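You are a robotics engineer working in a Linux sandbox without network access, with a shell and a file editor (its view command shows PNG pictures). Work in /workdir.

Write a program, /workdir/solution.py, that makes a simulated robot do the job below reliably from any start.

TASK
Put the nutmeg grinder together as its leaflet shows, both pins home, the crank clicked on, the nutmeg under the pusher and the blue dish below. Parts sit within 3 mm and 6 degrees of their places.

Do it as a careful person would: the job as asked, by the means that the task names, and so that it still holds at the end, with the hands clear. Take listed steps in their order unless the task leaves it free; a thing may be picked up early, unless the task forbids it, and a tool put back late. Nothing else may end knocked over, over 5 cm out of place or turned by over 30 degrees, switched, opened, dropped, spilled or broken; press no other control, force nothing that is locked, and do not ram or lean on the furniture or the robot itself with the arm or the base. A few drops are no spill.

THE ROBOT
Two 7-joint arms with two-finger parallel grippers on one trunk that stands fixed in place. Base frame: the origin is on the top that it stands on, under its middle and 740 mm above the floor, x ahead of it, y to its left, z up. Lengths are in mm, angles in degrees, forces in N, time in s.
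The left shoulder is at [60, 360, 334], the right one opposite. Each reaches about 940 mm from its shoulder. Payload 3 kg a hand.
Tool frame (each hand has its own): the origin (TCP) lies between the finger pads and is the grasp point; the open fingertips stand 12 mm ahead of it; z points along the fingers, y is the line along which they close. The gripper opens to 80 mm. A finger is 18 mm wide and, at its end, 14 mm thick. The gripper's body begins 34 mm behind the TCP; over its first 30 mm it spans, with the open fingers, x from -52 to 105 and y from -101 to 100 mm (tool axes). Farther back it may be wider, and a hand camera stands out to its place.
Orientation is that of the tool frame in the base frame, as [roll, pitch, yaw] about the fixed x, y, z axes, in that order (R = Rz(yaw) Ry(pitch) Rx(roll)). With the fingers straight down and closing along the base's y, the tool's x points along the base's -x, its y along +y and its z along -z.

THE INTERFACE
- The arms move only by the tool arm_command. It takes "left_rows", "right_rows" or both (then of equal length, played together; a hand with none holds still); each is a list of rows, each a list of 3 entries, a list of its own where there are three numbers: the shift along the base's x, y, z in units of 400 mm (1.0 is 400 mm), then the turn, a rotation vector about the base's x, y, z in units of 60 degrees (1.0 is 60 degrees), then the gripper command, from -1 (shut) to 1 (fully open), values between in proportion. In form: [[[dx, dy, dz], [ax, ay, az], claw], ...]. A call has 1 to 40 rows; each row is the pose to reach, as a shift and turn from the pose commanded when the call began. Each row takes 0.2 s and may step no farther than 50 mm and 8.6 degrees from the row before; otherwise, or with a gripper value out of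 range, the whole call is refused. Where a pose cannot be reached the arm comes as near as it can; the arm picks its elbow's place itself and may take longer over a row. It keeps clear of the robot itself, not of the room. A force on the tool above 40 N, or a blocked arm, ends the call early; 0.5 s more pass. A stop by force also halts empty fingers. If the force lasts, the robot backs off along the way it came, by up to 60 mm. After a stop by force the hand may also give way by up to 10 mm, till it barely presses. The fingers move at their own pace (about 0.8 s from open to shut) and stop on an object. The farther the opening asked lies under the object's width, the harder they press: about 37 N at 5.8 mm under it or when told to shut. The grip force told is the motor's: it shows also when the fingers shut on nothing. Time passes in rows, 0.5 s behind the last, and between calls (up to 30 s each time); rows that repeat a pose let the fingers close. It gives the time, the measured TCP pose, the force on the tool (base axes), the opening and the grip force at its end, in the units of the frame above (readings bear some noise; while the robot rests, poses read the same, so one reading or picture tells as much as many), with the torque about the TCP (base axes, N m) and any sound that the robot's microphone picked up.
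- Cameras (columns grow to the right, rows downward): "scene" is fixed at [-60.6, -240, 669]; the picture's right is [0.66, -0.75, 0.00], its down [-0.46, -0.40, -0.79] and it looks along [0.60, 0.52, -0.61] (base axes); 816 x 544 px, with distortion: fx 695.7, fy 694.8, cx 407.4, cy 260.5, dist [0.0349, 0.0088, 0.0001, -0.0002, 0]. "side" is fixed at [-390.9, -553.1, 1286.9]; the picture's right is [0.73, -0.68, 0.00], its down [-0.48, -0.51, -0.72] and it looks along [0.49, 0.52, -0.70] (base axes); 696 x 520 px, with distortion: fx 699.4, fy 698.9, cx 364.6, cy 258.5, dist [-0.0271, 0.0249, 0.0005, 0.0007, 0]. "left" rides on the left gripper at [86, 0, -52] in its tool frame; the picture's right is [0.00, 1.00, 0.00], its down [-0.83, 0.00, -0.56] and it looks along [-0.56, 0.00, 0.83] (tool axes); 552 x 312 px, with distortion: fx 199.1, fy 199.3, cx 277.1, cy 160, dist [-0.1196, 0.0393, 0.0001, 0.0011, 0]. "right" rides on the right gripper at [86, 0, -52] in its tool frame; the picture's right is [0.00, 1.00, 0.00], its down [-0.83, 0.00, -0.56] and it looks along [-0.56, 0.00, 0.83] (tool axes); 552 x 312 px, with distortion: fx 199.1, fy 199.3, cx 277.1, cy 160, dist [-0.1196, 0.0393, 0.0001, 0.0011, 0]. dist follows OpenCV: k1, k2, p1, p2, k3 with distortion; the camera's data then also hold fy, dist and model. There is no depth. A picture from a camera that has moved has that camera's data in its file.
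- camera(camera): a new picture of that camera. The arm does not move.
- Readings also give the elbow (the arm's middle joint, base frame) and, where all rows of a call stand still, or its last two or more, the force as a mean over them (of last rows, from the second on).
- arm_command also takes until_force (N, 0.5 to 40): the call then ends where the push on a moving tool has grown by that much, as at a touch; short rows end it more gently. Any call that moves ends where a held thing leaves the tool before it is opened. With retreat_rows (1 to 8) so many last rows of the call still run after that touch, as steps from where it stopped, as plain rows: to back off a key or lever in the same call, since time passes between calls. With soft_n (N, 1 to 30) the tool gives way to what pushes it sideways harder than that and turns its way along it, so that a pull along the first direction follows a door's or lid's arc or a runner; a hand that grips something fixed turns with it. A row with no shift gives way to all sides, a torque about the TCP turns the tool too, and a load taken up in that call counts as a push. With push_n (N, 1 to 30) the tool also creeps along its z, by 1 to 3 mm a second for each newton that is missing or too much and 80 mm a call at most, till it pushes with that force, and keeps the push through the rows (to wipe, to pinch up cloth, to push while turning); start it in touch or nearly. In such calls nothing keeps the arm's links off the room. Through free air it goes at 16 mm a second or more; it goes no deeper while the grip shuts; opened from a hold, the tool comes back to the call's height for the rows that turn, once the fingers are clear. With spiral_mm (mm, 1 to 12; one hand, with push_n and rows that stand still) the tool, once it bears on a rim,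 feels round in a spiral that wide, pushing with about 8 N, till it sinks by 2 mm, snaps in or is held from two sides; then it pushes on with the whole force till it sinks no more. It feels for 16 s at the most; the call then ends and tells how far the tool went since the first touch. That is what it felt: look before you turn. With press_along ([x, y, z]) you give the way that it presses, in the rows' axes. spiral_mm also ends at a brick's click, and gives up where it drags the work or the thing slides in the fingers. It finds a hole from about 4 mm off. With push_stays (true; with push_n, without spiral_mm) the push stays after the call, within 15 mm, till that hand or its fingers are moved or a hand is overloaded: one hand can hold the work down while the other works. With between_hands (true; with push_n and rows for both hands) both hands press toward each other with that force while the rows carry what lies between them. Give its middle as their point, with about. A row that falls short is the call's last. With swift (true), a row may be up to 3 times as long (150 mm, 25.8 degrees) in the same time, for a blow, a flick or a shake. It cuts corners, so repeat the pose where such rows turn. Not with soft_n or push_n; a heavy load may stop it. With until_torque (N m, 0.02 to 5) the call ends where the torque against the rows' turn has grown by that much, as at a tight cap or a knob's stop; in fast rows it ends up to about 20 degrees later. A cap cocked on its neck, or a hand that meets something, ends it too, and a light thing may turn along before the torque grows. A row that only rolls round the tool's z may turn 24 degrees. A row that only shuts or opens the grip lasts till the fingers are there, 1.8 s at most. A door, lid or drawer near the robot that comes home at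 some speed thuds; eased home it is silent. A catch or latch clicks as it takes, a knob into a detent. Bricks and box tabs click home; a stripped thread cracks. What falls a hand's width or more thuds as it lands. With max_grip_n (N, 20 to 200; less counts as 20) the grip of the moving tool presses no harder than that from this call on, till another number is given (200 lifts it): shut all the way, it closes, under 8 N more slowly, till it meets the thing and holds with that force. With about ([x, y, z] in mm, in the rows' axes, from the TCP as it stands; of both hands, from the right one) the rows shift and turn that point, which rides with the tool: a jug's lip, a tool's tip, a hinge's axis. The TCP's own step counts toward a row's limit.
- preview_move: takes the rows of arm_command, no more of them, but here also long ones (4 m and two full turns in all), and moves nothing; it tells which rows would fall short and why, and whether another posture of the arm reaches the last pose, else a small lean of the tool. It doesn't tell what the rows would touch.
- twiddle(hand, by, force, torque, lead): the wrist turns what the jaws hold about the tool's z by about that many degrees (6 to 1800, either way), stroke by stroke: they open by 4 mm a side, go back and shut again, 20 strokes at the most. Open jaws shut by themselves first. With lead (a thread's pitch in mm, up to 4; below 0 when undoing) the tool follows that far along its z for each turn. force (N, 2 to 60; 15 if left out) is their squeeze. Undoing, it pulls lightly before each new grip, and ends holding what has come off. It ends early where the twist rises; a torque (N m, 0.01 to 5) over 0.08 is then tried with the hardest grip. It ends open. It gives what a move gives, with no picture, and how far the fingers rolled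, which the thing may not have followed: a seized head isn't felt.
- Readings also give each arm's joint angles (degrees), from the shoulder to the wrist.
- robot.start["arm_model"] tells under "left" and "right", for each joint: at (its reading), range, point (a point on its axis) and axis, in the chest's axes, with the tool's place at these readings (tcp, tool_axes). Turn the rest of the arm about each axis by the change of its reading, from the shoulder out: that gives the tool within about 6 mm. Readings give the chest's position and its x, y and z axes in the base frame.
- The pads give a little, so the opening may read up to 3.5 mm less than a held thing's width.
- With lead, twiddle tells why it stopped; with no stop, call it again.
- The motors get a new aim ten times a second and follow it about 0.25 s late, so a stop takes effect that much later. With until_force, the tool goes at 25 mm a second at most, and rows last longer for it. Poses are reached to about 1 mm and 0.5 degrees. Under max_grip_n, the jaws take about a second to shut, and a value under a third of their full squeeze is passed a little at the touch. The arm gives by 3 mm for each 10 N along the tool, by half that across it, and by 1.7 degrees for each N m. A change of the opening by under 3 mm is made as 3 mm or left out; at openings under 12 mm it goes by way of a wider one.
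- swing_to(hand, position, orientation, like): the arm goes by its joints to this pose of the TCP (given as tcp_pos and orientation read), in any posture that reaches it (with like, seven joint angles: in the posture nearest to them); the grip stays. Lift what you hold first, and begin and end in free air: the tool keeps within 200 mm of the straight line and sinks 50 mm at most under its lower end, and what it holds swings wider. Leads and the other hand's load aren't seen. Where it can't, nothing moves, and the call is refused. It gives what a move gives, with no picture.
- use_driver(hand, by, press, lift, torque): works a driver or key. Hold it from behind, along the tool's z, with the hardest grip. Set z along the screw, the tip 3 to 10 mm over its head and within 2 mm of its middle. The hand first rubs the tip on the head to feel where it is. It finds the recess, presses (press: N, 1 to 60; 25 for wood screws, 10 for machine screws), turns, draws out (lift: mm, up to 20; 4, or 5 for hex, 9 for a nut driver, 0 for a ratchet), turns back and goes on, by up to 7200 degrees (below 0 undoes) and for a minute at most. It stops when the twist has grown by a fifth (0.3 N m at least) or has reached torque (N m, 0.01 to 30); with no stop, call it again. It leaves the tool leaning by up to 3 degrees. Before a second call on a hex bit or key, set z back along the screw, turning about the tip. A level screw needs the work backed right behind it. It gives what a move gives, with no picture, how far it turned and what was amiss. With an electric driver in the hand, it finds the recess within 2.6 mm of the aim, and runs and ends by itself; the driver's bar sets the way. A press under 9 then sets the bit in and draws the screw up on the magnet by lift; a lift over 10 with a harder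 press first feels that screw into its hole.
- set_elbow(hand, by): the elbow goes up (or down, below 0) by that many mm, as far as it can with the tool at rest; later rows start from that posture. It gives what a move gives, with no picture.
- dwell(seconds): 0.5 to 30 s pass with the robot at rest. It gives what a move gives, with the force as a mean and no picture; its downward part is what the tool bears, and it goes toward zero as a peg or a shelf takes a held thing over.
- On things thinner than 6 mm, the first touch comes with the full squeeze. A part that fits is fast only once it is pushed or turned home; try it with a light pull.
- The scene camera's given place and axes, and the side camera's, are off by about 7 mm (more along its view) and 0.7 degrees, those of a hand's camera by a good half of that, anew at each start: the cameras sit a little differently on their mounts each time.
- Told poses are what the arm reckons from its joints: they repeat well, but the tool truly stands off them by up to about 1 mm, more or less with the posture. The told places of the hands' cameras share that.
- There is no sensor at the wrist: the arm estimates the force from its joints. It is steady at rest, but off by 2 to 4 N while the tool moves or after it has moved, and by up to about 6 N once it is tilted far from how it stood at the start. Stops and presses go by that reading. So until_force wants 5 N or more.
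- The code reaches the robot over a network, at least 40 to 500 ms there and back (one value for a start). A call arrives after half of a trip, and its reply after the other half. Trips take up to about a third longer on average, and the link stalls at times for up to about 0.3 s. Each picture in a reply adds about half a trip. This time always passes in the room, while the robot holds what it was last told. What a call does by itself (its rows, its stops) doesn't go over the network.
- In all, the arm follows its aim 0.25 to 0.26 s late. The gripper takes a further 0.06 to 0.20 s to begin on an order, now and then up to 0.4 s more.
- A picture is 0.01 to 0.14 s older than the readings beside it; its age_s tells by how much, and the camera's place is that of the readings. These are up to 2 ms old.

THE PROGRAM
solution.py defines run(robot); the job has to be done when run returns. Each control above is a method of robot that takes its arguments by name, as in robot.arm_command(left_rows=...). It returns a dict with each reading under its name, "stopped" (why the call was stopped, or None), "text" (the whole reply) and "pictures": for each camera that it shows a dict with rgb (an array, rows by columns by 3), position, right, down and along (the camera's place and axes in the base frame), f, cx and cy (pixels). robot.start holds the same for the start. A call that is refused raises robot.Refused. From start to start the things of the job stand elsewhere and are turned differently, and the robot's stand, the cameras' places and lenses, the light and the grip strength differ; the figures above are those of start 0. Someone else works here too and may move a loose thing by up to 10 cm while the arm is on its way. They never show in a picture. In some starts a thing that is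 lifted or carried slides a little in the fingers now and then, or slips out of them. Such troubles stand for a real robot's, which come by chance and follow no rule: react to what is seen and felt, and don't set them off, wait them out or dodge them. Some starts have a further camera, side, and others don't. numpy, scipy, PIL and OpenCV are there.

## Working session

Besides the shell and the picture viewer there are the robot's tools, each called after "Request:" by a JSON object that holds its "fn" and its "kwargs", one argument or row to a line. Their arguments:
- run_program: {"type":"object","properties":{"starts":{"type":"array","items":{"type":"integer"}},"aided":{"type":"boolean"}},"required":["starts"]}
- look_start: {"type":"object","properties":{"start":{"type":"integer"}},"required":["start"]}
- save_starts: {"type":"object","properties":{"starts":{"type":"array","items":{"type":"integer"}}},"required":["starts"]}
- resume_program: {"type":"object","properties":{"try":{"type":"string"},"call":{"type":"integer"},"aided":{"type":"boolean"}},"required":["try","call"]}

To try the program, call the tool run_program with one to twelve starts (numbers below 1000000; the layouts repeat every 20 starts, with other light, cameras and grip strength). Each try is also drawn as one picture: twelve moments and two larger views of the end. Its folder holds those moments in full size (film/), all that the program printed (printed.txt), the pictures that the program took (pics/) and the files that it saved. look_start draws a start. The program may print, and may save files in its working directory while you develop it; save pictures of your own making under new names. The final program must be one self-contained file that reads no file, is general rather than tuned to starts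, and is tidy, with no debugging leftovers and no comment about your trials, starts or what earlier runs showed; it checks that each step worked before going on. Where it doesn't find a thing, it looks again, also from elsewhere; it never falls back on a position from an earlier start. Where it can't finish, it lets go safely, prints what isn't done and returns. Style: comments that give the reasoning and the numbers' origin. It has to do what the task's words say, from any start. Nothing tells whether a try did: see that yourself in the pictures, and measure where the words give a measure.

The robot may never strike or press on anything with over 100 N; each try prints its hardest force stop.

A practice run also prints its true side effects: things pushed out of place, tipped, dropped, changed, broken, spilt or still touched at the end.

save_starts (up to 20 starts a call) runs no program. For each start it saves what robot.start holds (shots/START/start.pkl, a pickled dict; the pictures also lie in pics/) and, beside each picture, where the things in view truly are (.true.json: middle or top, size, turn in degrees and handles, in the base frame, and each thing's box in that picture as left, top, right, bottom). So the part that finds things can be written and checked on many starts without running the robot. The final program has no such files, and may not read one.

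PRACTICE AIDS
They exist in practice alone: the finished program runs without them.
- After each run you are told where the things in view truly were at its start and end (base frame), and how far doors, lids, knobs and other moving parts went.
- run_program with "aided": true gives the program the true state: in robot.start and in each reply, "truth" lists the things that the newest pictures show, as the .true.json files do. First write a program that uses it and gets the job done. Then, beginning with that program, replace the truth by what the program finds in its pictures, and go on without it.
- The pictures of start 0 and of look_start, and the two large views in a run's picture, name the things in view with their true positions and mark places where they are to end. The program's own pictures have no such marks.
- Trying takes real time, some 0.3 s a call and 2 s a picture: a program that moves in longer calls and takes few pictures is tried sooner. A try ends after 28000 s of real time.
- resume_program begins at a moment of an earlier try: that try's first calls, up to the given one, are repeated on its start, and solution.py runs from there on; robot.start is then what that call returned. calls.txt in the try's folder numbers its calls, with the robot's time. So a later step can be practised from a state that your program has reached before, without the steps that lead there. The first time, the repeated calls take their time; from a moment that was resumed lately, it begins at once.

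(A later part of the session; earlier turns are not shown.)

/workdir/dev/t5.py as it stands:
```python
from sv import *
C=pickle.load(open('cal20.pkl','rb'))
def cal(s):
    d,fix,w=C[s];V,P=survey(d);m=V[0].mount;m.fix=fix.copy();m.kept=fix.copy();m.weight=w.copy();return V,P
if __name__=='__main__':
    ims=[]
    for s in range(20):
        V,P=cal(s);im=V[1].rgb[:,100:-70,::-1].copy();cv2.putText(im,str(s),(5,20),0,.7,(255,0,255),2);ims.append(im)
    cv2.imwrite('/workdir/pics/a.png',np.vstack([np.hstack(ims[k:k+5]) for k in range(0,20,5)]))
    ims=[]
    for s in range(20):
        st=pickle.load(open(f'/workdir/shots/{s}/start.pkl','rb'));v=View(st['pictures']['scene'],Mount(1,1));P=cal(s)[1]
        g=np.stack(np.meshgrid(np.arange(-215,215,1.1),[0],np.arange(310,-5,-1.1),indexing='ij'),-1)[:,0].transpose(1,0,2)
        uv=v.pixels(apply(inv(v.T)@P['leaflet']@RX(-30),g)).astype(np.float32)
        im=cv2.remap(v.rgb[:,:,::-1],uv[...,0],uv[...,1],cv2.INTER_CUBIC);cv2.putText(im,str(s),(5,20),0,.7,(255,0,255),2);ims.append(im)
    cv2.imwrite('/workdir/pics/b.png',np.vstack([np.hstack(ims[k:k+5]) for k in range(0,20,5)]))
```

```bash
cd /workdir; cat src/e_vision.py src/f_find.py
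```

```text
# ---------------------------------------------------------------------------
# Seeing: the parts' edges are drawn into pictures, and poses are moved till they lie on the edges there
# ---------------------------------------------------------------------------


def hidden(P, tri):
    """Which points lie over 1 mm behind one of the triangles; both are given in the camera's frame."""
    a, b, c = tri[:, 0], tri[:, 1], tri[:, 2]
    n = np.cross(b - a, c - a)
    depth = (n * a).sum(1)
    a, b, c, n, depth = (v[depth < 0] for v in (a, b, c, n, depth))
    Q = P - unit(P)
    inside = (Q @ np.cross(a, b).T <= 0) & (Q @ np.cross(b, c).T <= 0) & (Q @ np.cross(c, a).T <= 0)
    return (inside & (Q @ n.T < depth)).any(1)


def facing(edges, eye):
    """Which edge points may show from an eye in their own frame: those on the outline, and sharp ones."""
    sight = unit(eye - edges[:, :3])
    one, two = (edges[:, 6:9] * sight).sum(1), (edges[:, 9:12] * sight).sum(1)
    return ((one > 0) != (two > 0)) | ((edges[:, 12] > 0) & (np.maximum(one, two) > 0.1))


def sharpness(image):
    """How much steeper the strongest edges are than in a copy blurred by 1.5 pixels; 1.7 for an average camera."""
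    grey = image.mean(2)
    fine, coarse = (np.hypot(cv2.Sobel(a, -1, 1, 0), cv2.Sobel(a, -1, 0, 1))
                    for a in (grey, cv2.GaussianBlur(grey, (0, 0), 1.5)))
    strongest = fine >= np.quantile(fine, 0.99)
    return (fine[strongest].sum() + 1) / (coarse[strongest].sum() + 1)


class Mount:
    """How far a camera sits off its told place, how well that is known, and how sharp its pictures are."""

    def __init__(self, mm=4.0, degrees=0.5):    # a hand camera's errors as the robot's description gives them
        self.fix = np.zeros(6)
        self.kept = np.zeros(6)
        self.weight = self.at_first = np.diag(1 / np.array([mm, mm, 2 * mm, degrees, degrees, degrees]) ** 2)
        self.sharpness = []     # of each of its pictures

    def forget(self):
        """Makes ready for a fit to the same pictures again, which must not count twice."""
        self.kept, self.weight = np.zeros(6), self.at_first


class View:
    """A hand's picture with its camera, the tool's pose, the fingers' opening and what they hold."""

    def __init__(self, picture, mount, tool, width, load=()):
        axes = np.stack([picture["right"], picture["down"], picture["along"]], 1)
        self.told = pose(picture["position"], Rotation.from_matrix(axes).as_matrix())
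        self.mount, self.tool, self.width = mount, tool, width
        self.own = np.zeros(6)      # what this picture alone is off by, as the arm is in this posture
        self.f = np.array([picture["f"], picture.get("fy", picture["f"])])
        self.c = np.array([picture["cx"], picture["cy"]])
        self.dist = np.array(picture.get("dist", np.zeros(5)), float)
        self.rgb = np.asarray(picture["rgb"])
        self.size = np.array(self.rgb.shape[1::-1])
        self.image = cv2.GaussianBlur(self.rgb.astype(np.float32), (0, 0), 0.6)
        mount.sharpness.append(sharpness(self.image))
        self.fingers = [(finger_shape(width), tool)]
        # What rides with the hand must not be mistaken for things in the room, so a margin round it is left out.
        self.free = np.pad(np.ones(self.size[::-1] - 4, np.uint8), 2)
        for shape, T in [*self.fingers, *load]:
            for corners in self.pixels(apply(inv(self.T) @ T, shape.tri)):
                cv2.fillConvexPoly(self.free, corners.astype(np.int32), 0)
        self.free = cv2.erode(self.free, np.ones((11, 11)))

    @property
    def T(self):
        return self.told @ twist(self.mount.fix + self.own)

    def pixels(self, Q):
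        """Where points in the camera's frame lie in the picture."""
        z = np.maximum(Q[..., 2], 1e-3)
        x, y = np.clip(Q[..., 0] / z, -3, 3), np.clip(Q[..., 1] / z, -3, 3)
        k1, k2, p1, p2, k3 = self.dist
        r2 = x * x + y * y
        g = 1 + r2 * (k1 + r2 * (k2 + r2 * k3))
        return np.stack([x * g + 2 * p1 * x * y + p2 * (r2 + 2 * x * x),
                         y * g + p1 * (r2 + 2 * y * y) + 2 * p2 * x * y], -1) * self.f + self.c

    def outline(self, shape, T, others=(), held=False):
        """The edge points of a shape that show: in its frame, in the picture, and the way across each."""
        to_camera = inv(self.T)
        C, e = to_camera @ T, shape.edges
        Q = apply(C, e[:, :3])
        uv = self.pixels(Q)
        inside = (Q[:, 2] > 20) & (uv > 3).all(1) & (uv < self.size - 4).all(1)
        i = np.nonzero(inside & facing(e, inv(C)[:3, 3]))[0]
        i = i[held | (self.free[uv[i, 1].astype(int), uv[i, 0].astype(int)] > 0)]
        for other, S in [(shape, T), *self.fingers, *others]:
            if len(i):
                tri = apply(to_camera @ S, other.tri)
                corners = self.pixels(tri.reshape(-1, 3))
                k = ((uv[i] > corners.min(0) - 3) & (uv[i] < corners.max(0) + 3)).all(1)
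                if k.any():
                    k[k] = hidden(Q[i[k]], tri)
                    i = i[~k]
        along = unit(self.pixels(Q[i] + 0.5 * e[i, 3:6] @ C[:3, :3].T) - uv[i])
        return e[i, :3], uv[i], np.c_[-along[:, 1], along[:, 0]]

    def profiles(self, uv, across, span):
        """The colour's change across each edge point, every half pixel: as it is, and evened for brightness."""
        steps = np.arange(-span - 0.5, span + 0.51, 0.5)
        colour = 0
        for aside in (-1, 0, 1):
            X = (uv + aside * across[:, ::-1] * [1, -1])[:, None] + across[:, None] * steps[:, None]
            X = X.astype(np.float32)
            colour = colour + cv2.remap(self.image, X[..., 0], X[..., 1], cv2.INTER_CUBIC,
                                        borderMode=cv2.BORDER_REPLICATE) / 3
        raw = np.linalg.norm(colour[:, 2:] - colour[:, :-2], axis=2)
        return steps[1:-1], raw, raw * np.sqrt(100 / (np.abs(colour[:, 1:-1]).mean(2) + 10))

    def match(self, uv, across, reach, near):
        """How far the picture's edge lies from each point, and the weight of that finding.

        Single points would snap to the wrong one of two close edges, so the whole outline first votes
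        on a common shift of up to `reach` pixels; each point then takes the edge `near` that."""
        steps, raw, strength = self.profiles(uv, across, reach + 2 * near + 0.5)
        rows, voted = np.arange(len(uv)), np.zeros(len(uv))
        if reach:
            shifts = np.mgrid[-reach:reach + 0.1:0.5, -reach:reach + 0.1:0.5].reshape(2, -1)
            shifts = shifts[:, np.hypot(*shifts) <= reach]
            at = np.rint((across @ shifts - steps[0]) * 2).astype(int)
            votes = (strength / (strength + 10))[rows[:, None], at].sum(0)
            voted = across @ shifts[:, (votes * (1 - 0.1 * (np.hypot(*shifts) / reach) ** 2)).argmax()]
        before, top, after = raw[:, :-2], raw[:, 1:-1], raw[:, 2:]
        steps, strength = steps[1:-1], strength[:, 1:-1]
        peak = (top > before) & (top >= after) & (strength > 2)
        j = (peak * np.minimum(strength, 25) ** 0.7 * np.exp(-0.5 * ((steps - voted[:, None]) / near) ** 2)).argmax(1)
        before, top, after, peak, strength = (v[rows, j] for v in (before, top, after, peak, strength))
        offset = steps[j] + 0.25 * (before - after) / np.minimum(before - 2 * top + after, -1e-6)
        weight = peak * strength / (strength + 6) / (1 + ((offset - voted) / near) ** 2) ** 2
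        # All weights grow in step with a camera's sharpness; that is taken out, so one set of limits serves any.
        return np.where(peak, offset, 0), weight * 1.7 / np.median(self.mount.sharpness)


class Body:
    """Parts that move as one in a fit. `sigma` tells how far (mm, degrees) it may lie from T along and
    about the axes of `axes`; 0 fixes it. With `held`, poses are given in the tool frame."""

    def __init__(self, parts, T, sigma, axes=EYE4, held=False):
        self.parts, self.start, self.axes, self.held = parts, T, axes, held
        self.weight = 1 / np.maximum(np.array(sigma, float), 1e-4) ** 2
        self.move = np.zeros(6)
        self.score, self.points, self.spread = 0.0, 0, np.array(sigma, float)

    @property
    def T(self):
        return self.start @ self.axes @ twist(self.move) @ inv(self.axes)

    def seen_from(self, view):
        return view.tool @ self.T if self.held else self.T


# Errors of neighbouring edge points go together, so each counts as if it were 1.5 pixels unsure.
PIXEL_WEIGHT = 1 / 1.5 ** 2
# From posture to posture the told tool pose is off by some tenths of a mm.
POSTURE_WEIGHT = 1 / np.array([0.25, 0.25, 0.25, 0.05, 0.05, 0.05]) ** 2
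FINE = ((0, 1.5), (0, 1.0), (0, 1.0))


def fit(bodies, views, reaches=(4, 2), screens=(), learn=False):
    """Moves bodies, and camera mounts as far as they are unsure, till the edges agree (Gauss-Newton).

    `screens` are further things that may hide them. With `learn`, the mounts keep what was found."""
    mounts = list({id(v.mount): v.mount for v in views}.values())
    items = bodies + mounts + views
    at = {id(item): np.arange(6) + 6 * k for k, item in enumerate(items)}
    for reach, near in [(r, 1.5) for r in reaches] + list(FINE):
        H, g = np.zeros((6 * len(items),) * 2), np.zeros(6 * len(items))
        for body in bodies:
            body.score, body.points = 0.0, 0
        for view in views:
            shown = [(body, SHAPES[name], body.seen_from(view) @ S) for body in bodies for name, S in body.parts]
            for body in bodies:
                found = [(T, *view.outline(shape, T, [s[1:] for s in shown if s[2] is not T] + list(screens), body.held))
                         for owner, shape, T in shown if owner is body]
                if sum(len(f[1]) for f in found) < 8:
                    continue
                W = np.vstack([apply(T, P) for T, P, _, _ in found])
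                uv, across = np.vstack([f[2] for f in found]), np.vstack([f[3] for f in found])
                offset, weight = view.match(uv, across, reach, near)
                body.score += weight.sum()
                body.points += len(weight)
                camera, frame = view.T, body.seen_from(view) @ body.axes
                Q = apply(inv(camera), W)
                G = np.stack([((view.pixels(Q + 0.01 * d) - uv) * across).sum(1) / 0.01 for d in np.eye(3)], 1)
                by_camera = -np.c_[G, np.radians(np.cross(Q, G))]
                G = G @ camera[:3, :3].T @ frame[:3, :3]
                by_body = np.c_[G, np.radians(np.cross(apply(inv(frame), W), G))]
                J = np.c_[by_body, by_camera, by_camera]
                k = np.r_[at[id(body)], at[id(view.mount)], at[id(view)]]
                H[np.ix_(k, k)] += J.T @ (J * weight[:, None]) * PIXEL_WEIGHT
                g[k] += J.T @ (weight * offset) * PIXEL_WEIGHT
        priors = ([(np.diag(b.weight), b.move) for b in bodies] + [(m.weight, m.fix - m.kept) for m in mounts]
                  + [(np.diag(POSTURE_WEIGHT), v.own) for v in views])
        for item, (weight, value) in zip(items, priors):
            H[np.ix_(at[id(item)], at[id(item)])] += weight
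            g[at[id(item)]] -= weight @ value
        unsure = np.linalg.inv(H)
        step = unsure @ g
        for item, value in zip(items, [b.move for b in bodies] + [m.fix for m in mounts] + [v.own for v in views]):
            value += step[at[id(item)]]
    for body in bodies:
        body.score /= max(body.points, 1)
        body.spread = np.sqrt(np.diag(unsure)[at[id(body)]])
    for mount in mounts:
        if learn:
            mount.kept, mount.weight = mount.fix.copy(), np.linalg.inv(unsure[np.ix_(at[id(mount)], at[id(mount)])])
        mount.fix = mount.kept.copy()
    for view in views:
        view.own[:] = 0


# ---------------------------------------------------------------------------
# Finding: pictures are laid onto level slices over the table, where a part's edges agree at their height
# ---------------------------------------------------------------------------

CELL, LEVEL = 2.5, 5.0      # mm across and up; a picture from 350 mm has 1.8 mm a pixel


def tints(image):
    """How red, blue, dark grey, pale and brown each pixel is, from 0 to 1. Ratios hold in any light; wood, which
    is nearest to red, has more green than blue."""
    r, g, b = np.moveaxis(image, -1, 0)
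    total = r + g + b + 30
    grey = (0.13 - np.abs(r - b) / total) / 0.05
    return np.clip([((r - 2 * g + b) / total - 0.05) / 0.1, ((b - r) / total - 0.03) / 0.08,
                    np.minimum(grey, (450 - total) / 100), np.minimum(grey + 0.5, (total - 300) / 100),
                    ((r - b) / total - 0.06) / 0.06], 0, 1)


RED, BLUE, DARK, PALE, BROWN = range(5)
# Points inside a part, with the colour that is seen there from any side.
PAINT = {
    "base": [(DARK, x, y, 14) for x in (-55, 0, 55) for y in (-35, 35)],
    "pin": [(RED, 0, 0, -11)],
    "drum": [(RED, 23 * np.cos(a), 23 * np.sin(a), 2) for a in range(6)],
    "crank": [(RED, 0, 0, 11), (DARK, 55.5, 0, -14)],
    "chute": [(RED, x, y, 21) for x in (-14, 14) for y in (-14, 14)],
    "nutmeg": [(BROWN, x, y, 13) for x in (-2, 2) for y in (-2, 2)],
    "dish": [(BLUE, x, y, 10) for x in (-12, 12) for y in (-12, 12)],
    "leaflet": [(PALE, x, 6, 15) for x in range(-195, 196, 30)],
}


class Slices:
    """What some views show of a patch of the table, slice by slice.

    An edge is a complex number whose angle is twice the edge's: so its two sides count alike, while
    edges that cross, as in clutter, cancel. `slack` (mm) widens the edges for cameras that are unsure."""

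    def __init__(self, views, low, high, slack):
        self.views, self.low, self.slack, self.done = views, np.array(low, float), slack, {}
        self.grid = np.stack(np.meshgrid(np.arange(low[0], high[0], CELL), np.arange(low[1], high[1], CELL), [0.0]),
                             -1)[:, :, 0]

    def __getitem__(self, level):
        if level not in self.done:
            edges, colours, count = 0, 0, 0.5       # half a blank view, so that one view alone counts less
            for view in self.views:
                Q = apply(inv(view.T), self.grid + UP * level * LEVEL)
                u, v = np.moveaxis(view.pixels(Q).astype(np.float32), -1, 0)
                image = cv2.remap(view.image, u, v, cv2.INTER_LINEAR, borderMode=cv2.BORDER_REPLICATE)
                seen = cv2.remap(view.free, u, v, cv2.INTER_NEAREST) * (Q[..., 2] > 20)
                slope = (cv2.Sobel(image, -1, 1, 0) + 1j * cv2.Sobel(image, -1, 0, 1)) / 8
                edge = (slope * slope).sum(2) * 100 / (image.mean(2) + 10)
                size = np.sqrt(np.abs(edge)) + 1e-6
                edges, colours, count = edges + seen * edge / size / (size + 8), colours + seen * tints(image), count + seen
            layers = np.stack([edges.real, edges.imag, *colours]) / count
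            self.done[level] = [cv2.GaussianBlur(a.astype(np.float32), (0, 0), self.slack / CELL) for a in layers]
        return self.done[level]

    def gather(self, terms):
        """For each place of a thing, the weighted sum of layers at points that go with it."""
        total = np.zeros(self.grid.shape[:2], np.float32)
        rows, columns = total.shape
        for layer, weight, (x, y, z) in terms:
            i, j = int(round(y / CELL)), int(round(x / CELL))
            if abs(i) < rows and abs(j) < columns:
                part = total[max(-i, 0):rows - max(i, 0), max(-j, 0):columns - max(j, 0)]
                part += weight * self[int(round(z / LEVEL))][layer][max(i, 0):rows + min(i, 0), max(j, 0):columns + min(j, 0)]
        return total

    def guesses(self, name, lying, period, count, taken):
        """The likeliest poses of a part that rests as `lying` does; it looks the same every `period` degrees."""
        shape, eye = SHAPES[name], TR(0, 0, 400) @ RX(180)
        C = inv(eye) @ lying
        e = shape.edges[facing(shape.edges, inv(C)[:3, 3])]
        e = e[~hidden(apply(C, e[:, :3]), apply(C, shape.tri))]
        P, d = apply(lying, e[:, :3]), e[:, 3:6] @ lying[:3, :3].T
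        keep = np.nonzero((np.abs(d[:, 2]) < 0.9) & (P[:, 2] < 100))[0]
        keep = np.random.default_rng(0).permutation(keep)[:90]
        P, across = P[keep], -unit(d[keep, :2]).view(complex)[:, 0] ** 2
        paint = np.array(PAINT.get(name.strip("12"), np.zeros((0, 4))))
        # From one turn to the next, the farthest point goes by two cells.
        yaws = np.linspace(0, period, int(np.radians(period) * np.hypot(*P.T[:2]).max() / (2 * CELL)) + 1, False)
        best, best_yaw = np.full(self.grid.shape[:2], -1.0), np.zeros(self.grid.shape[:2])
        for yaw in yaws:
            Q, w = apply(RZ(yaw), P), across * np.exp(2j * np.radians(yaw)) / len(P)
            score = self.gather([(0, float(a.real), p) for a, p in zip(w, Q)] + [(1, float(a.imag), p) for a, p in zip(w, Q)])
            if len(paint):
                spots = apply(RZ(yaw) @ lying, paint[:, 1:])
                score *= self.gather([(2 + int(c), 1 / len(paint), p) for c, p in zip(paint[:, 0], spots)])
            best_yaw[score > best] = yaw
            best = np.maximum(best, score)
        i, j = np.nonzero((best >= cv2.dilate(best, np.ones((7, 7)))) & (best > 0.05))
        order = np.argsort(-best[i, j])[:60]
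        found = [(best[i[k], j[k]], pose(self.grid[i[k], j[k]]) @ RZ(best_yaw[i[k], j[k]]) @ lying) for k in order]
        # Two things cannot fill the same room.
        points = np.vstack([shape.edges[::5, :3]] + [S[:3, 3] for S, _, _ in shape.solids])
        points = np.c_[points, np.zeros(len(points))]
        return [(score, T) for score, T in found if distance(placed(T[None], points), taken)[0] > -5][:count]


def on_side(height, length):
    """A part with its z level, along y, and its middle over the origin."""
    return TR(0, 0, height) @ RX(-90) @ TR(0, 0, -length / 2)


# How each part can rest on the table, the way it is laid out first, and the degrees after which it looks
# the same again.
LYING = {
    "base": [(EYE4, 360)], "leaflet": [(EYE4, 360)],
    "dish": [(EYE4, 1)],
    "chute": [(EYE4, 90), (on_side(18, 42), 180)],
    "crank": [(on_side(14, 0) @ RZ(a) @ TR(-28, 0, 0), 360) for a in (180, 0)],
    "housing": [(EYE4, 360)] + [(on_side(h, 93) @ RZ(a), 360) for h, a in ((28, 0), (28, 180), (25, 90), (29, 270))],
    "pin1": [(on_side(9, 27), 360)], "pin2": [(on_side(9, 27), 360)],
    "drum": [(on_side(24, 88) @ RZ(90), 360), (EYE4, 1)],
    "column": [(EYE4, 90), (on_side(15, 80), 180)],
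    "pusher": [(EYE4, 90), (on_side(14, 60), 360)],
    "nutmeg": [(EYE4, 1)],
}
ON_REST = {"pin1": 10, "pin2": 10, "drum": 15}      # how much higher these lie in the rest's forks and rails
# Share of an outline that lies on edges: a part that is there gets 0.44 to 0.8, clutter mostly under 0.35.
SURE, LIKELY, ABSENT = 0.46, 0.38, 0.3


def others(places, *names):
    return [(SHAPES[name], T) for name, T in places.items() if name not in names]


def middle_of(name, T):
    return apply(T, SHAPES[name].tri.mean((0, 1)))


def resting(name, T, mm, degrees, loose=0.0):
    """A part that may have slid on what it rests on; a `loose` one may also lie higher or aslant."""
    yaw = 0 if name in ("dish", "nutmeg") else degrees
    return Body([(name, EYE4)], T, (mm, mm, loose, 2 * loose, 2 * loose, yaw), axes=inv(T) @ pose(middle_of(name, T)))


def painted(name, T, views, screens):
    """How much of its colour shows where a part would be at T, from 0 to 1. A third of the points may lie behind
    the part's other faces."""
    shares = []
    for view in views:
        to_camera = inv(view.T)
        for colour, *point in PAINT.get(name.rstrip("12"), ()):
            Q = apply(to_camera @ T, [point])
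            u, v = np.clip(view.pixels(Q)[0], 0, view.size - 1).astype(int)
            if view.free[v, u] and not any(hidden(Q, apply(to_camera @ S, shape.tri))[0] for shape, S in screens):
                shares.append(tints(view.image[v, u])[colour])
    return min(1.5 * sum(shares) / max(len(shares), 1), 1.0)


def hole_contrast(T, views, screens):
    """How much darker than their faces the column's pin holes look, if it stands at T."""
    spots = np.array([[x, 0, z] for x, z in ((0, 0), (1, 0), (-1, 0), (0, 1), (0, -1), (7, 0), (-7, 0), (0, 7), (0, -7))])
    total, weights = 0.0, 0.01
    for view in views:
        to_camera = inv(view.T)
        for side in (1, -1):
            for z in (12.7, 66.8):
                Q = apply(to_camera @ T, spots + [0, side * 14.8, z])
                squarely = -side * unit(Q[0]) @ (to_camera @ T)[:3, 1]
                u, v = np.clip(view.pixels(Q), 0, view.size - 1).T.astype(np.float32)
                if (squarely > 0.2 and view.free[v.astype(int), u.astype(int)].all()
                        and not any(hidden(Q[:1], apply(to_camera @ S, shape.tri))[0] for shape, S in screens)):
                    grey = cv2.remap(view.image, u[None], v[None], cv2.INTER_LINEAR)[0].mean(1)
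                    weight = squarely * (200 / Q[0, 2]) ** 2
                    total, weights = total + weight * (1 - grey[:5].mean() / grey[5:].mean()), weights + weight
    return total / weights


def fitted(name, T, views, screens, mm, loose=0.0):
    """A resting part fitted from about T. What its outline hardly tells is settled by trying each way:
    where the housing's mouth is, and which of the column's faces have the holes."""
    upright = abs(T[2, 2]) > 0.9
    bodies = [resting(name, T @ RZ(a), mm, 8, loose) for a in range(0, 360, 90 if name == "housing" and upright else 360)]
    for body in bodies:
        fit([body], views, (mm * 200 / np.mean([gap(view.T, T)[0] for view in views]) // 0.5 * 0.5 + 1,), screens)
    body = max(bodies, key=lambda body: body.score)
    if name == "column" and hole_contrast(body.T @ RZ(90), views, screens) > hole_contrast(body.T, views, screens) + 0.03:
        body.start, body.axes = body.start @ RZ(90), RZ(-90) @ body.axes
    return body


def candidates(name, slices, places, fallen=False):
    """Fits of a part where the slices suggest it, best first. `places` are the other things. One that has
    `fallen` may lie any way, and also on the rest or the base's plate."""
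    views, screens = slices.views, others(places, name)
    taken = solids_of(places, but=[name, "rest"] if name in ON_REST else [name])
    guesses = []
    for lift in {ON_REST.get(name, 0), *((0, 10, 16) if fallen and name in SEATS else ())}:
        for lying, period in LYING[name][:None if fallen else 1]:
            for score, T in slices.guesses(name, TR(0, 0, lift) @ lying, period, 12, taken):
                under = np.r_[middle_of(name, T)[:2], lift - 6, 0][None, None]
                if not (fallen and lift) or distance(under, solids_of(places, but=[name]), table=False)[0] < 3:
                    guesses.append((score, T))
    bodies = []
    for k, (_, T) in enumerate(sorted(guesses, key=lambda guess: -guess[0])[:16]):
        body = fitted(name, T, views, screens, 2 * slices.slack + 1, 2 * fallen)
        if body.points > 30:
            bodies = sorted(bodies + [body], key=lambda body: -body.score)
        if bodies and bodies[0].score > SURE and k >= (5 if fallen else 1):
            break
    return bodies


def rest_under(places):
    """The rest is wood on wood and shows badly, but at first the pins and the drum lie on it: their middles
    at (-65, -15), (-15, -15) and (60, 0)."""
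    pins = (apply(places["pin1"], [0, 0, 13.5]) + apply(places["pin2"], [0, 0, 13.5])) / 2
    x, y, _ = apply(places["drum"], [0, 0, 44])
    return TR(x, y, 0) @ RZ(np.degrees(np.arctan2(y - pins[1], x - pins[0]) - np.arctan2(15, 100))) @ TR(-60, 0, 0)
```

```bash
cd /workdir; ls runs | tr '\n' ' ' | cut -c1-3000; echo; grep -l "slipped\|has slid" runs/0[3-5]*/printed.txt 2>/dev/null | head -80; cat dev/dbg.py dev/drop.py dev/p5.py
```

```text
002_start0 003_start15 004_start12 005_start0 006_start0 007_start2 008_start2 009_start0 010_start0 011_start0 012_start0 013_start0 014_start0 015_start0 016_start0 017_start0 018_start0 019_start0 020_start0 021_start0 022_start0 023_start1 023_start11 024_start0 024_start2 024_start3 024_start4 024_start5 024_start6 024_start7 024_start8 024_start9 025_start10 025_start12 025_start13 025_start14 025_start15 025_start16 025_start17 025_start18 025_start19 026_start18 027_start18 028_start4 029_start4 030_start0 030_start2 030_start4 031_start0 031_start1 031_start2 031_start4 031_start5 031_start7 032_start5 033_start2 033_start4 033_start5 034_start5 035_start5 036_start5 037_start2 038_start2 039_start2 040_start0 040_start2 040_start5 040_start7 041_start0 041_start2 041_start5 041_start7 042_start0 042_start1 042_start3 042_start6 043_start6 044_start6 045_start10 045_start11 045_start12 045_start14 045_start4 045_start9 046_start13 046_start15 046_start16 046_start17 046_start19 046_start2 046_start7 047_start18 047_start8 048_start18 049_start18 050_start18 051_start10 051_start13 051_start18 051_start5 052_start13 053_start13 054_start20 054_start21 054_start22 054_start23 054_start24 054_start25 054_start26 054_start27 054_start28 054_start29 056_start23 056_start26 056_start30 056_start31 056_start32 056_start33 056_start34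 056_start35 056_start36 056_start37 056_start39 056_start40 

runs/030_start0/printed.txt
runs/031_start2/printed.txt
runs/040_start7/printed.txt
runs/041_start0/printed.txt
runs/041_start2/printed.txt
runs/041_start5/printed.txt
runs/041_start7/printed.txt
runs/042_start6/printed.txt
runs/043_start6/printed.txt
runs/046_start7/printed.txt
runs/051_start5/printed.txt
runs/054_start21/printed.txt
runs/054_start23/printed.txt
runs/054_start24/printed.txt
runs/054_start25/printed.txt
runs/054_start26/printed.txt
runs/056_start23/printed.txt
runs/056_start26/printed.txt
runs/056_start30/printed.txt
runs/056_start31/printed.txt
runs/056_start32/printed.txt
runs/056_start33/printed.txt
runs/056_start34/printed.txt
runs/056_start35/printed.txt
runs/056_start36/printed.txt
runs/056_start37/printed.txt
runs/056_start39/printed.txt
runs/056_start40/printed.txt
import pickle,time as _time,traceback as _tb,copy as _copy
STATES={}
LOG=[];TRUTH={};LAST=[''];OUT=[None]
def dbg(*a):
    if OUT[0] is None:OUT[0]=open('dbg.txt','w')
    print(*a,flush=True,file=OUT[0])
    if not str(a[0]).startswith(' '):LAST[0]=' '.join(map(str,a[:2]))
def dbg_call(j,control,args,r):
    j.calls=getattr(j,'calls',0)+1
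    STATES[j.calls]=_copy.deepcopy(dict(job={k:v for k,v in vars(j).items() if k not in('robot','reply','arms','left','right')},
        arms=[{k:(vars(v) if k=='mount' else v) for k,v in vars(a).items() if k not in('job','robot','chain','other')} for a in j.arms],q=[a.read('joint angles') for a in j.arms]))
    if r.get('stopped') and 'until_force' not in args:dbg('   stop:',control,r['stopped'])
    for l in r['text'].split('\n'):
        if 'heard' in l or 'short' in l:dbg('   #',j.calls,l[:200])
def dbg_look(a,r):
    TRUTH['now']=r.get('truth')
    p=r['pictures'][a.hand];LOG.append((f"{getattr(a.job,'calls',0)} {LAST[0]}",{k:p[k] for k in('position','right','down','along','f','fy','cx','cy','dist','rgb')},a.T,a.width,dict(a.job.places),a.load,a.grip,a.mount.fix.copy()));dbg(f'  [look {len(LOG)-1} call {a.job.calls} t {a.job.reply["time"]:.0f}]')
def dbg_truth(j):
    dbg('found',{n:(T[:2,3].round().tolist(),round(yaw_of(T))) for n,T in j.places.items()})
def dbg_end(j):
    pickle.dump(LOG,open('log.pkl','wb'));pickle.dump(STATES,open('states.pkl','wb'));dbg('cpu',round(_time.process_time()))
MID={'pin':(0,0,13.5),'column':(0,0,40),'housing':(-2,0,46.5),'drum':(0,0,44),'chute':(0,0,21),'nutmeg':(0,0,11),'pusher':(0,0,30),'dish':(0,0,12),'base':(0,0,20),'crank':(28,0,-2)}
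def true_mid(name,near):
    key={'drum':'grating','base':'iron'}.get(kind(name),kind(name))
    c=[np.array(t['centre'],float) for t in (TRUTH.get('now') or []) if key in t['name']]
    return min(c,key=lambda p:np.linalg.norm(p-near)) if c else None
def dbg_held(a):
    mine=apply(a.T@a.grip,MID[kind(a.load)]);t=true_mid(a.load,mine)
    if t is not None:dbg('     truth-mine',(t-mine).round(1),'truth in tool',apply(inv(a.T),t).round(1))
def dbg_seen(j,name):
    mine=apply(j.places[name],MID[kind(name)]);t=true_mid(name,mine)
    if t is not None:dbg('     truth-mine',name,(t-mine).round(1))

_run=run;_J=[];_init=Job.__init__
def _init2(self,robot):_init(self,robot);_J.append(self)
Job.__init__=_init2
def run(robot):
    try:_run(robot)
    except Exception:dbg_end(_J[0]);raise
def dbg_true(name,near):
    key={'drum':'grating','base':'iron'}.get(kind(name),kind(name))
    for t in TRUTH.get('now') or []:
        if key in t['name']:dbg('  TRUE',name,t['centre'],'yaw',t['yaw'],'tilt',t.get('tilt'),t.get('foot_top_z'))
# dev only: lets go of each part once on its way to the seat
import random
_rng=random.Random(int(_time.time()*1000));DROP={n for n in SEATS if _rng.random()<DROP_P}
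_insert=Job.insert
def _insert2(self,plan):
    arm=plan.arm
    if plan.name in DROP:
        DROP.remove(plan.name);T=shifted(plan.goal.pose@inv(arm.grip),entry(plan.goal));arm.other.park();high=shifted(T,UP*SLIDE);T=high if arm.can_be_at(high) else T
        way=arm.way_to(T)
        if way is not None and not arm.swivel:
            poses=thinned(arm.T,list(arm.chain.frames(way)[3]),25);k=_rng.randrange(len(poses))+1
            arm.follow(poses[:k]);dbg('DROP',plan.name,k,len(poses),middle_of(plan.name,arm.T@arm.grip).round())
            arm.rows([arm.T]*3,arm.held_width+6);arm.rows([arm.T]*3,0);self.reply['stopped']='left the tool';arm.check_load()
    return _insert(self,plan)
Job.insert=_insert2
DROP_P=0.5
```

```bash
cd /workdir; ls dev; cat dev/aid.py; cat dev/d.sh; cat dev/t9.py
```

```text
aid.py
armarm.pkl
build.py
c_kin_swivel.py.txt
cal20.pkl
core.py
d.sh
dbg.py
dimfit.py
drop.py
ds.py
e.py
exp1.py
exp2.py
exp3.py
exp4.py
exp5.py
exp6.py
expjob.py
fit15.pkl
geom.py
lg.py
lib0.py
mkstate.py
models0.py
o1.txt
o2.txt
off.py
p5.py
plot.py
postures.txt
prof.out
rect.py
res.py
rp.py
sheet.py
show.py
show2.py
state.py
sub.py
sv.py
t1.py
t10.py
t11.py
t12.py
t13.py
t14.py
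t15.py
t16.py
t17.py
t18.py
t19.py
t2.py
t20.py
t21.py
t22.py
t23.py
t24.py
t25.py
t26.py
t27.py
t28.py
t29.py
t3.py
t30.py
t31.py
t32.py
t33.py
t34.py
t35.py
t36.py
t37.py
t38.py
t39.py
t4.py
t40.py
t41.py
t42.py
t43.py
t44.py
t45.py
t5.py
t6.py
t7.py
t8.py
t9.py
why.py
zoom.py
def truth_places(things):
    out={};pins=[]
    for t in things:
        c=np.array(t['centre']);n=t['name'];y=t['yaw']
        if 'pin' in n:pins.append(TR(*c)@RZ(y)@RX(-90)@TR(0,0,-13.5))
        elif 'grating' in n:out['drum']=TR(*c)@RZ(y-20)@RY(90)@TR(0,0,-44)
        elif 'crank' in n:out['crank']=TR(*c)@RZ(y+180)@RX(90)@TR(-28,0,2)
        elif 'leaflet' in n:out['leaflet']=TR(c[0],c[1],0)@RZ(y)@TR(0,-96.5,0)
        else:
            for k in('base','column','housing','chute','pusher','dish','nutmeg','rest'):
                if k in n:out[k]=TR(c[0],c[1],0)@RZ(y)
    for k,T in zip(('pin1','pin2'),sorted(pins,key=lambda T:T[0,3])):out[k]=T
    return out
def fmt(T):
    return f"{np.round(T[:3,3],1).tolist()} {np.round(Rotation.from_matrix(T[:3,:3]).as_euler('xyz',degrees=True),1).tolist()}"
def overlay(v,things,z=2):
    im=cv2.resize(v.rgb[:,:,::-1],None,fx=z,fy=z,interpolation=cv2.INTER_CUBIC)
    for i,(sh,T) in enumerate(things):
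        P,uv,n=v.outline(sh,T,[t for j,t in enumerate(things) if j!=i],True)
        for u in (uv+.5)*z-.5:cv2.circle(im,(int(round(u[0])),int(round(u[1]))),1 if z>1 else 0,(0,255,0),-1)
    return im
#!/bin/bash
# dev/d.sh RUN_START [from-pattern] [to-pattern]: short log, or the full one between patterns
f=runs/$(printf %03d $((10#${1%_*})))_start${1#*_}/dbg.txt
if [ -z "$2" ]; then grep -v '^cal\|push \|\[look\|  grinder\|  part\|truth-mine\|^found\|  before\|  grip\|  still\|would fall\|  down\|  stands\|  click False\|   way' $f | awk '!/^  load/ && (!/^  stayed/ || /SLID/)' | sed 's/^\(take [a-z0-9]* [a-z]* [0-9.]* [0-9]*\).*/\1/; s/^\(  peck [0-9]* [A-Za-z]* [-0-9.]*\).*/\1/; s/^  click True \([0-9.]*\).*/  click \1/' | cut -c1-150 | awk '/^  /{printf " |%s",substr($0,2);next}{printf "\n%s",$0}'; echo; else sed -n "/$2/,/${3:-^cpu}/p" $f | grep -v '  push \|would fall' | cut -c1-170; fi
from t5 import *
import time,types
def world(s):
    P=truth_places([t for t in pickle.load(open(C[s][0]+'/truth.pkl','rb')) if t['centre'][0]>100]);P['housing']=P['housing']@TR(2,0,0)
    st=pickle.load(open(f'/workdir/shots/{s}/start.pkl','rb'));job=types.SimpleNamespace(robot=types.SimpleNamespace(start=st),reply=st,places=P)
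    L,R=Arm(job,'left',PARKING['left']),Arm(job,'right',PARKING['right']);L.other,R.other=R,L
    return P,L,R
def desc(p):
    if not p:return 'NONE'
    T=p.goal.pose@p.grasp;t=np.degrees(np.arccos(-T[2,2].clip(-1,1)))
    return "R"*(p.arm.hand=="right")+f"{p.margin:.0f}/t{t:.0f}"+(f"/s{p.goal.short}" if p.goal.cost and p.goal.short else'')
def sim(s,P,L,R):
    t=time.time();A=(L,R);S=plan_site(A,P);o=[f'{s} {time.time()-t:.0f}s base {P["base"][:2,3].round()} {yaw_of(P["base"]):.0f}']
    def fix(doable,site,tag):
        for r in RESORTS:
            for a in A:a.daring,a.swivels=r
            if fix1(doable,site,tag):return True
    def fix1(doable,site,tag):
        for _ in range(5):
            if doable(P):return True
            t=time.time();p=plan_aside(A,doable,P,list(SEATS),site);o.append(f'[{tag}: {p and p.name} {desc(p)} {p and p.goal.pose[:2,3].round()} {time.time()-t:.0f}s]')
            if not p:return False
            P[p.name]=p.goal.pose
    if S is not None and fix(lambda P:plan_shift(A,'base',S,P),S,'base'):
        o.append(f'-> {S[:2,3].round()} {yaw_of(S):.0f} {desc(plan_shift(A,"base",S,P))}');P['base']=S
    for n in SEATS:fix(lambda P:lack(A,[n],P)<UNDOABLE,P['base'],n)
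    for n in SEATS:
        st=built_up_to(n,P)
        for k,r in enumerate(RESORTS):
            for a in A:a.daring,a.swivels=r
            p=plan_step(A,n,st)
            if p:break
        o.append(n[:4]+' '+desc(p)+'!'*k)
    print(' '.join(o),flush=True)
if __name__=='__main__':
  for s in map(int,sys.argv[1:]):sim(s,*world(s))
```

```bash
cd /workdir; for f in runs/054_start2*/printed.txt runs/051_start5/printed.txt runs/046_start7/printed.txt runs/04[0-3]*/printed.txt; do if grep -q "slipped\|slid" $f; then echo "== $f"; cut -c1-150 $f | head -14; fi; done; ls runs/054_start26; grep -n -i "left the tool\|thud" runs/054_start2*/calls.txt | head
```

```text
== runs/054_start21/printed.txt
pin1: the pin1 has slid in the fingers
housing: the housing has slid in the fingers
housing: the housing slipped out of the fingers
== runs/054_start23/printed.txt
looking: not found: column
looking: not found: column
looking: not found: column
looking: not found: housing
looking: not found: column
looking: not found: housing
looking: not found: column
dish: the dish has slid in the fingers
dish: the dish slipped out of the fingers
== runs/054_start24/printed.txt
housing: the housing slipped out of the fingers
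dish: the dish has slid in the fingers
== runs/054_start25/printed.txt
column: the column has slid in the fingers
crank: the crank has slid in the fingers
pusher: the pusher has slid in the fingers
pusher: it sits -2.9 mm short, 1.5 mm aside and 1.2 degrees askew
pusher: the fingers did not get the pusher
pusher: the fingers did not get the pusher
pusher: the fingers did not get the pusher
pusher: the fingers did not get the pusher
pusher: the fingers did not get the pusher
pusher: the fingers did not get the pusher
Not finished: pusher failed 8 times. Still to be put in: pusher, dish.
== runs/054_start26/printed.txt
drum: the drum has slid in the fingers
crank: not where it was: crank
crank: the crank has slid in the fingers
crank: the right arm finds no clear way
crank: the crank slipped out of the fingers
crank: the right arm finds no clear way
crank: the hands have no room for it
crank: the hands have no room for it
crank: the hands have no room for it
Not finished: crank failed 8 times. Still to be put in: crank, chute, nutmeg, pusher, dish.
== runs/051_start5/printed.txt
looking: the base has moved between the pictures
pin1: the pin1 has slid in the fingers
dish: the dish slipped out of the fingers
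== runs/046_start7/printed.txt
making room: not where it was: chute
drum: it sits 5.0 mm short, 0.6 mm aside and 1.4 degrees askew
crank: the crank slipped out of the fingers
crank: the right arm finds no clear way
crank: the crank has slid in the fingers
crank: the crank slipped out of the fingers
== runs/040_start7/printed.txt
making room: the chute slipped out of the fingers
Traceback (most recent call last):
  File "solution.py", line 1889, in run
    job.work()
    ~~~~~~~~^^
  File "solution.py", line 1879, in work
    self.attempt("making room", self.make_room)
    ~~~~~~~~~~~~^^^^^^^^^^^^^^^^^^^^^^^^^^^^^^^
  File "solution.py", line 1870, in attempt
    return step(*arguments)
== runs/041_start0/printed.txt
nutmeg: the nutmeg has slid in the fingers
nutmeg: the right arm did not get where it was sent (out of reach)
nutmeg: the right arm did not get where it was sent (out of reach)
pusher: the hands have no room for it
pusher: the hands have no room for it
pusher: the hands have no room for it
pusher: the hands have no room for it
pusher: the pusher met no seat
pusher: the hands have no room for it
Not finished: pusher failed 6 times
== runs/041_start2/printed.txt
making room: the left arm did not get where it was sent (stopped in row 2 (left hand): the force on the tool passed its limit at 40 N (the readings ar
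column: the column has slid in the fingers
column: the column has slid in the fingers
column: the column is not where it was set down
crank: the crank slipped out of the fingers
crank: the crank has slid in the fingers
crank: the crank is not where it was set down
crank: no hand has room to push the crank home
crank: no hand has room to push the crank home
crank: no hand has room to push the crank home
Not finished: crank failed 6 times
== runs/041_start5/printed.txt
column: not where it was: housing
column: the column met no seat
nutmeg: the nutmeg has slid in the fingers
nutmeg: there is no place to set the nutmeg down
nutmeg: there is no place to set the nutmeg down
nutmeg: there is no place to set the nutmeg down
nutmeg: there is no place to set the nutmeg down
nutmeg: there is no place to set the nutmeg down
Not finished: nutmeg failed 6 times
== runs/041_start7/printed.txt
housing: the housing slipped out of the fingers
nutmeg: the hands have no room for it
nutmeg: the hands have no room for it
nutmeg: the hands have no room for it
nutmeg: the hands have no room for it
nutmeg: the hands have no room for it
nutmeg: the hands have no room for it
Not finished: nutmeg failed 6 times
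== runs/042_start6/printed.txt
nutmeg: the nutmeg has slid in the fingers
== runs/043_start6/printed.txt
nutmeg: the nutmeg has slid in the fingers
pusher: the pusher has slid in the fingers
pusher: the pusher has slid in the fingers
calls.txt
film
film.png
pics
printed.txt
solution.py
```

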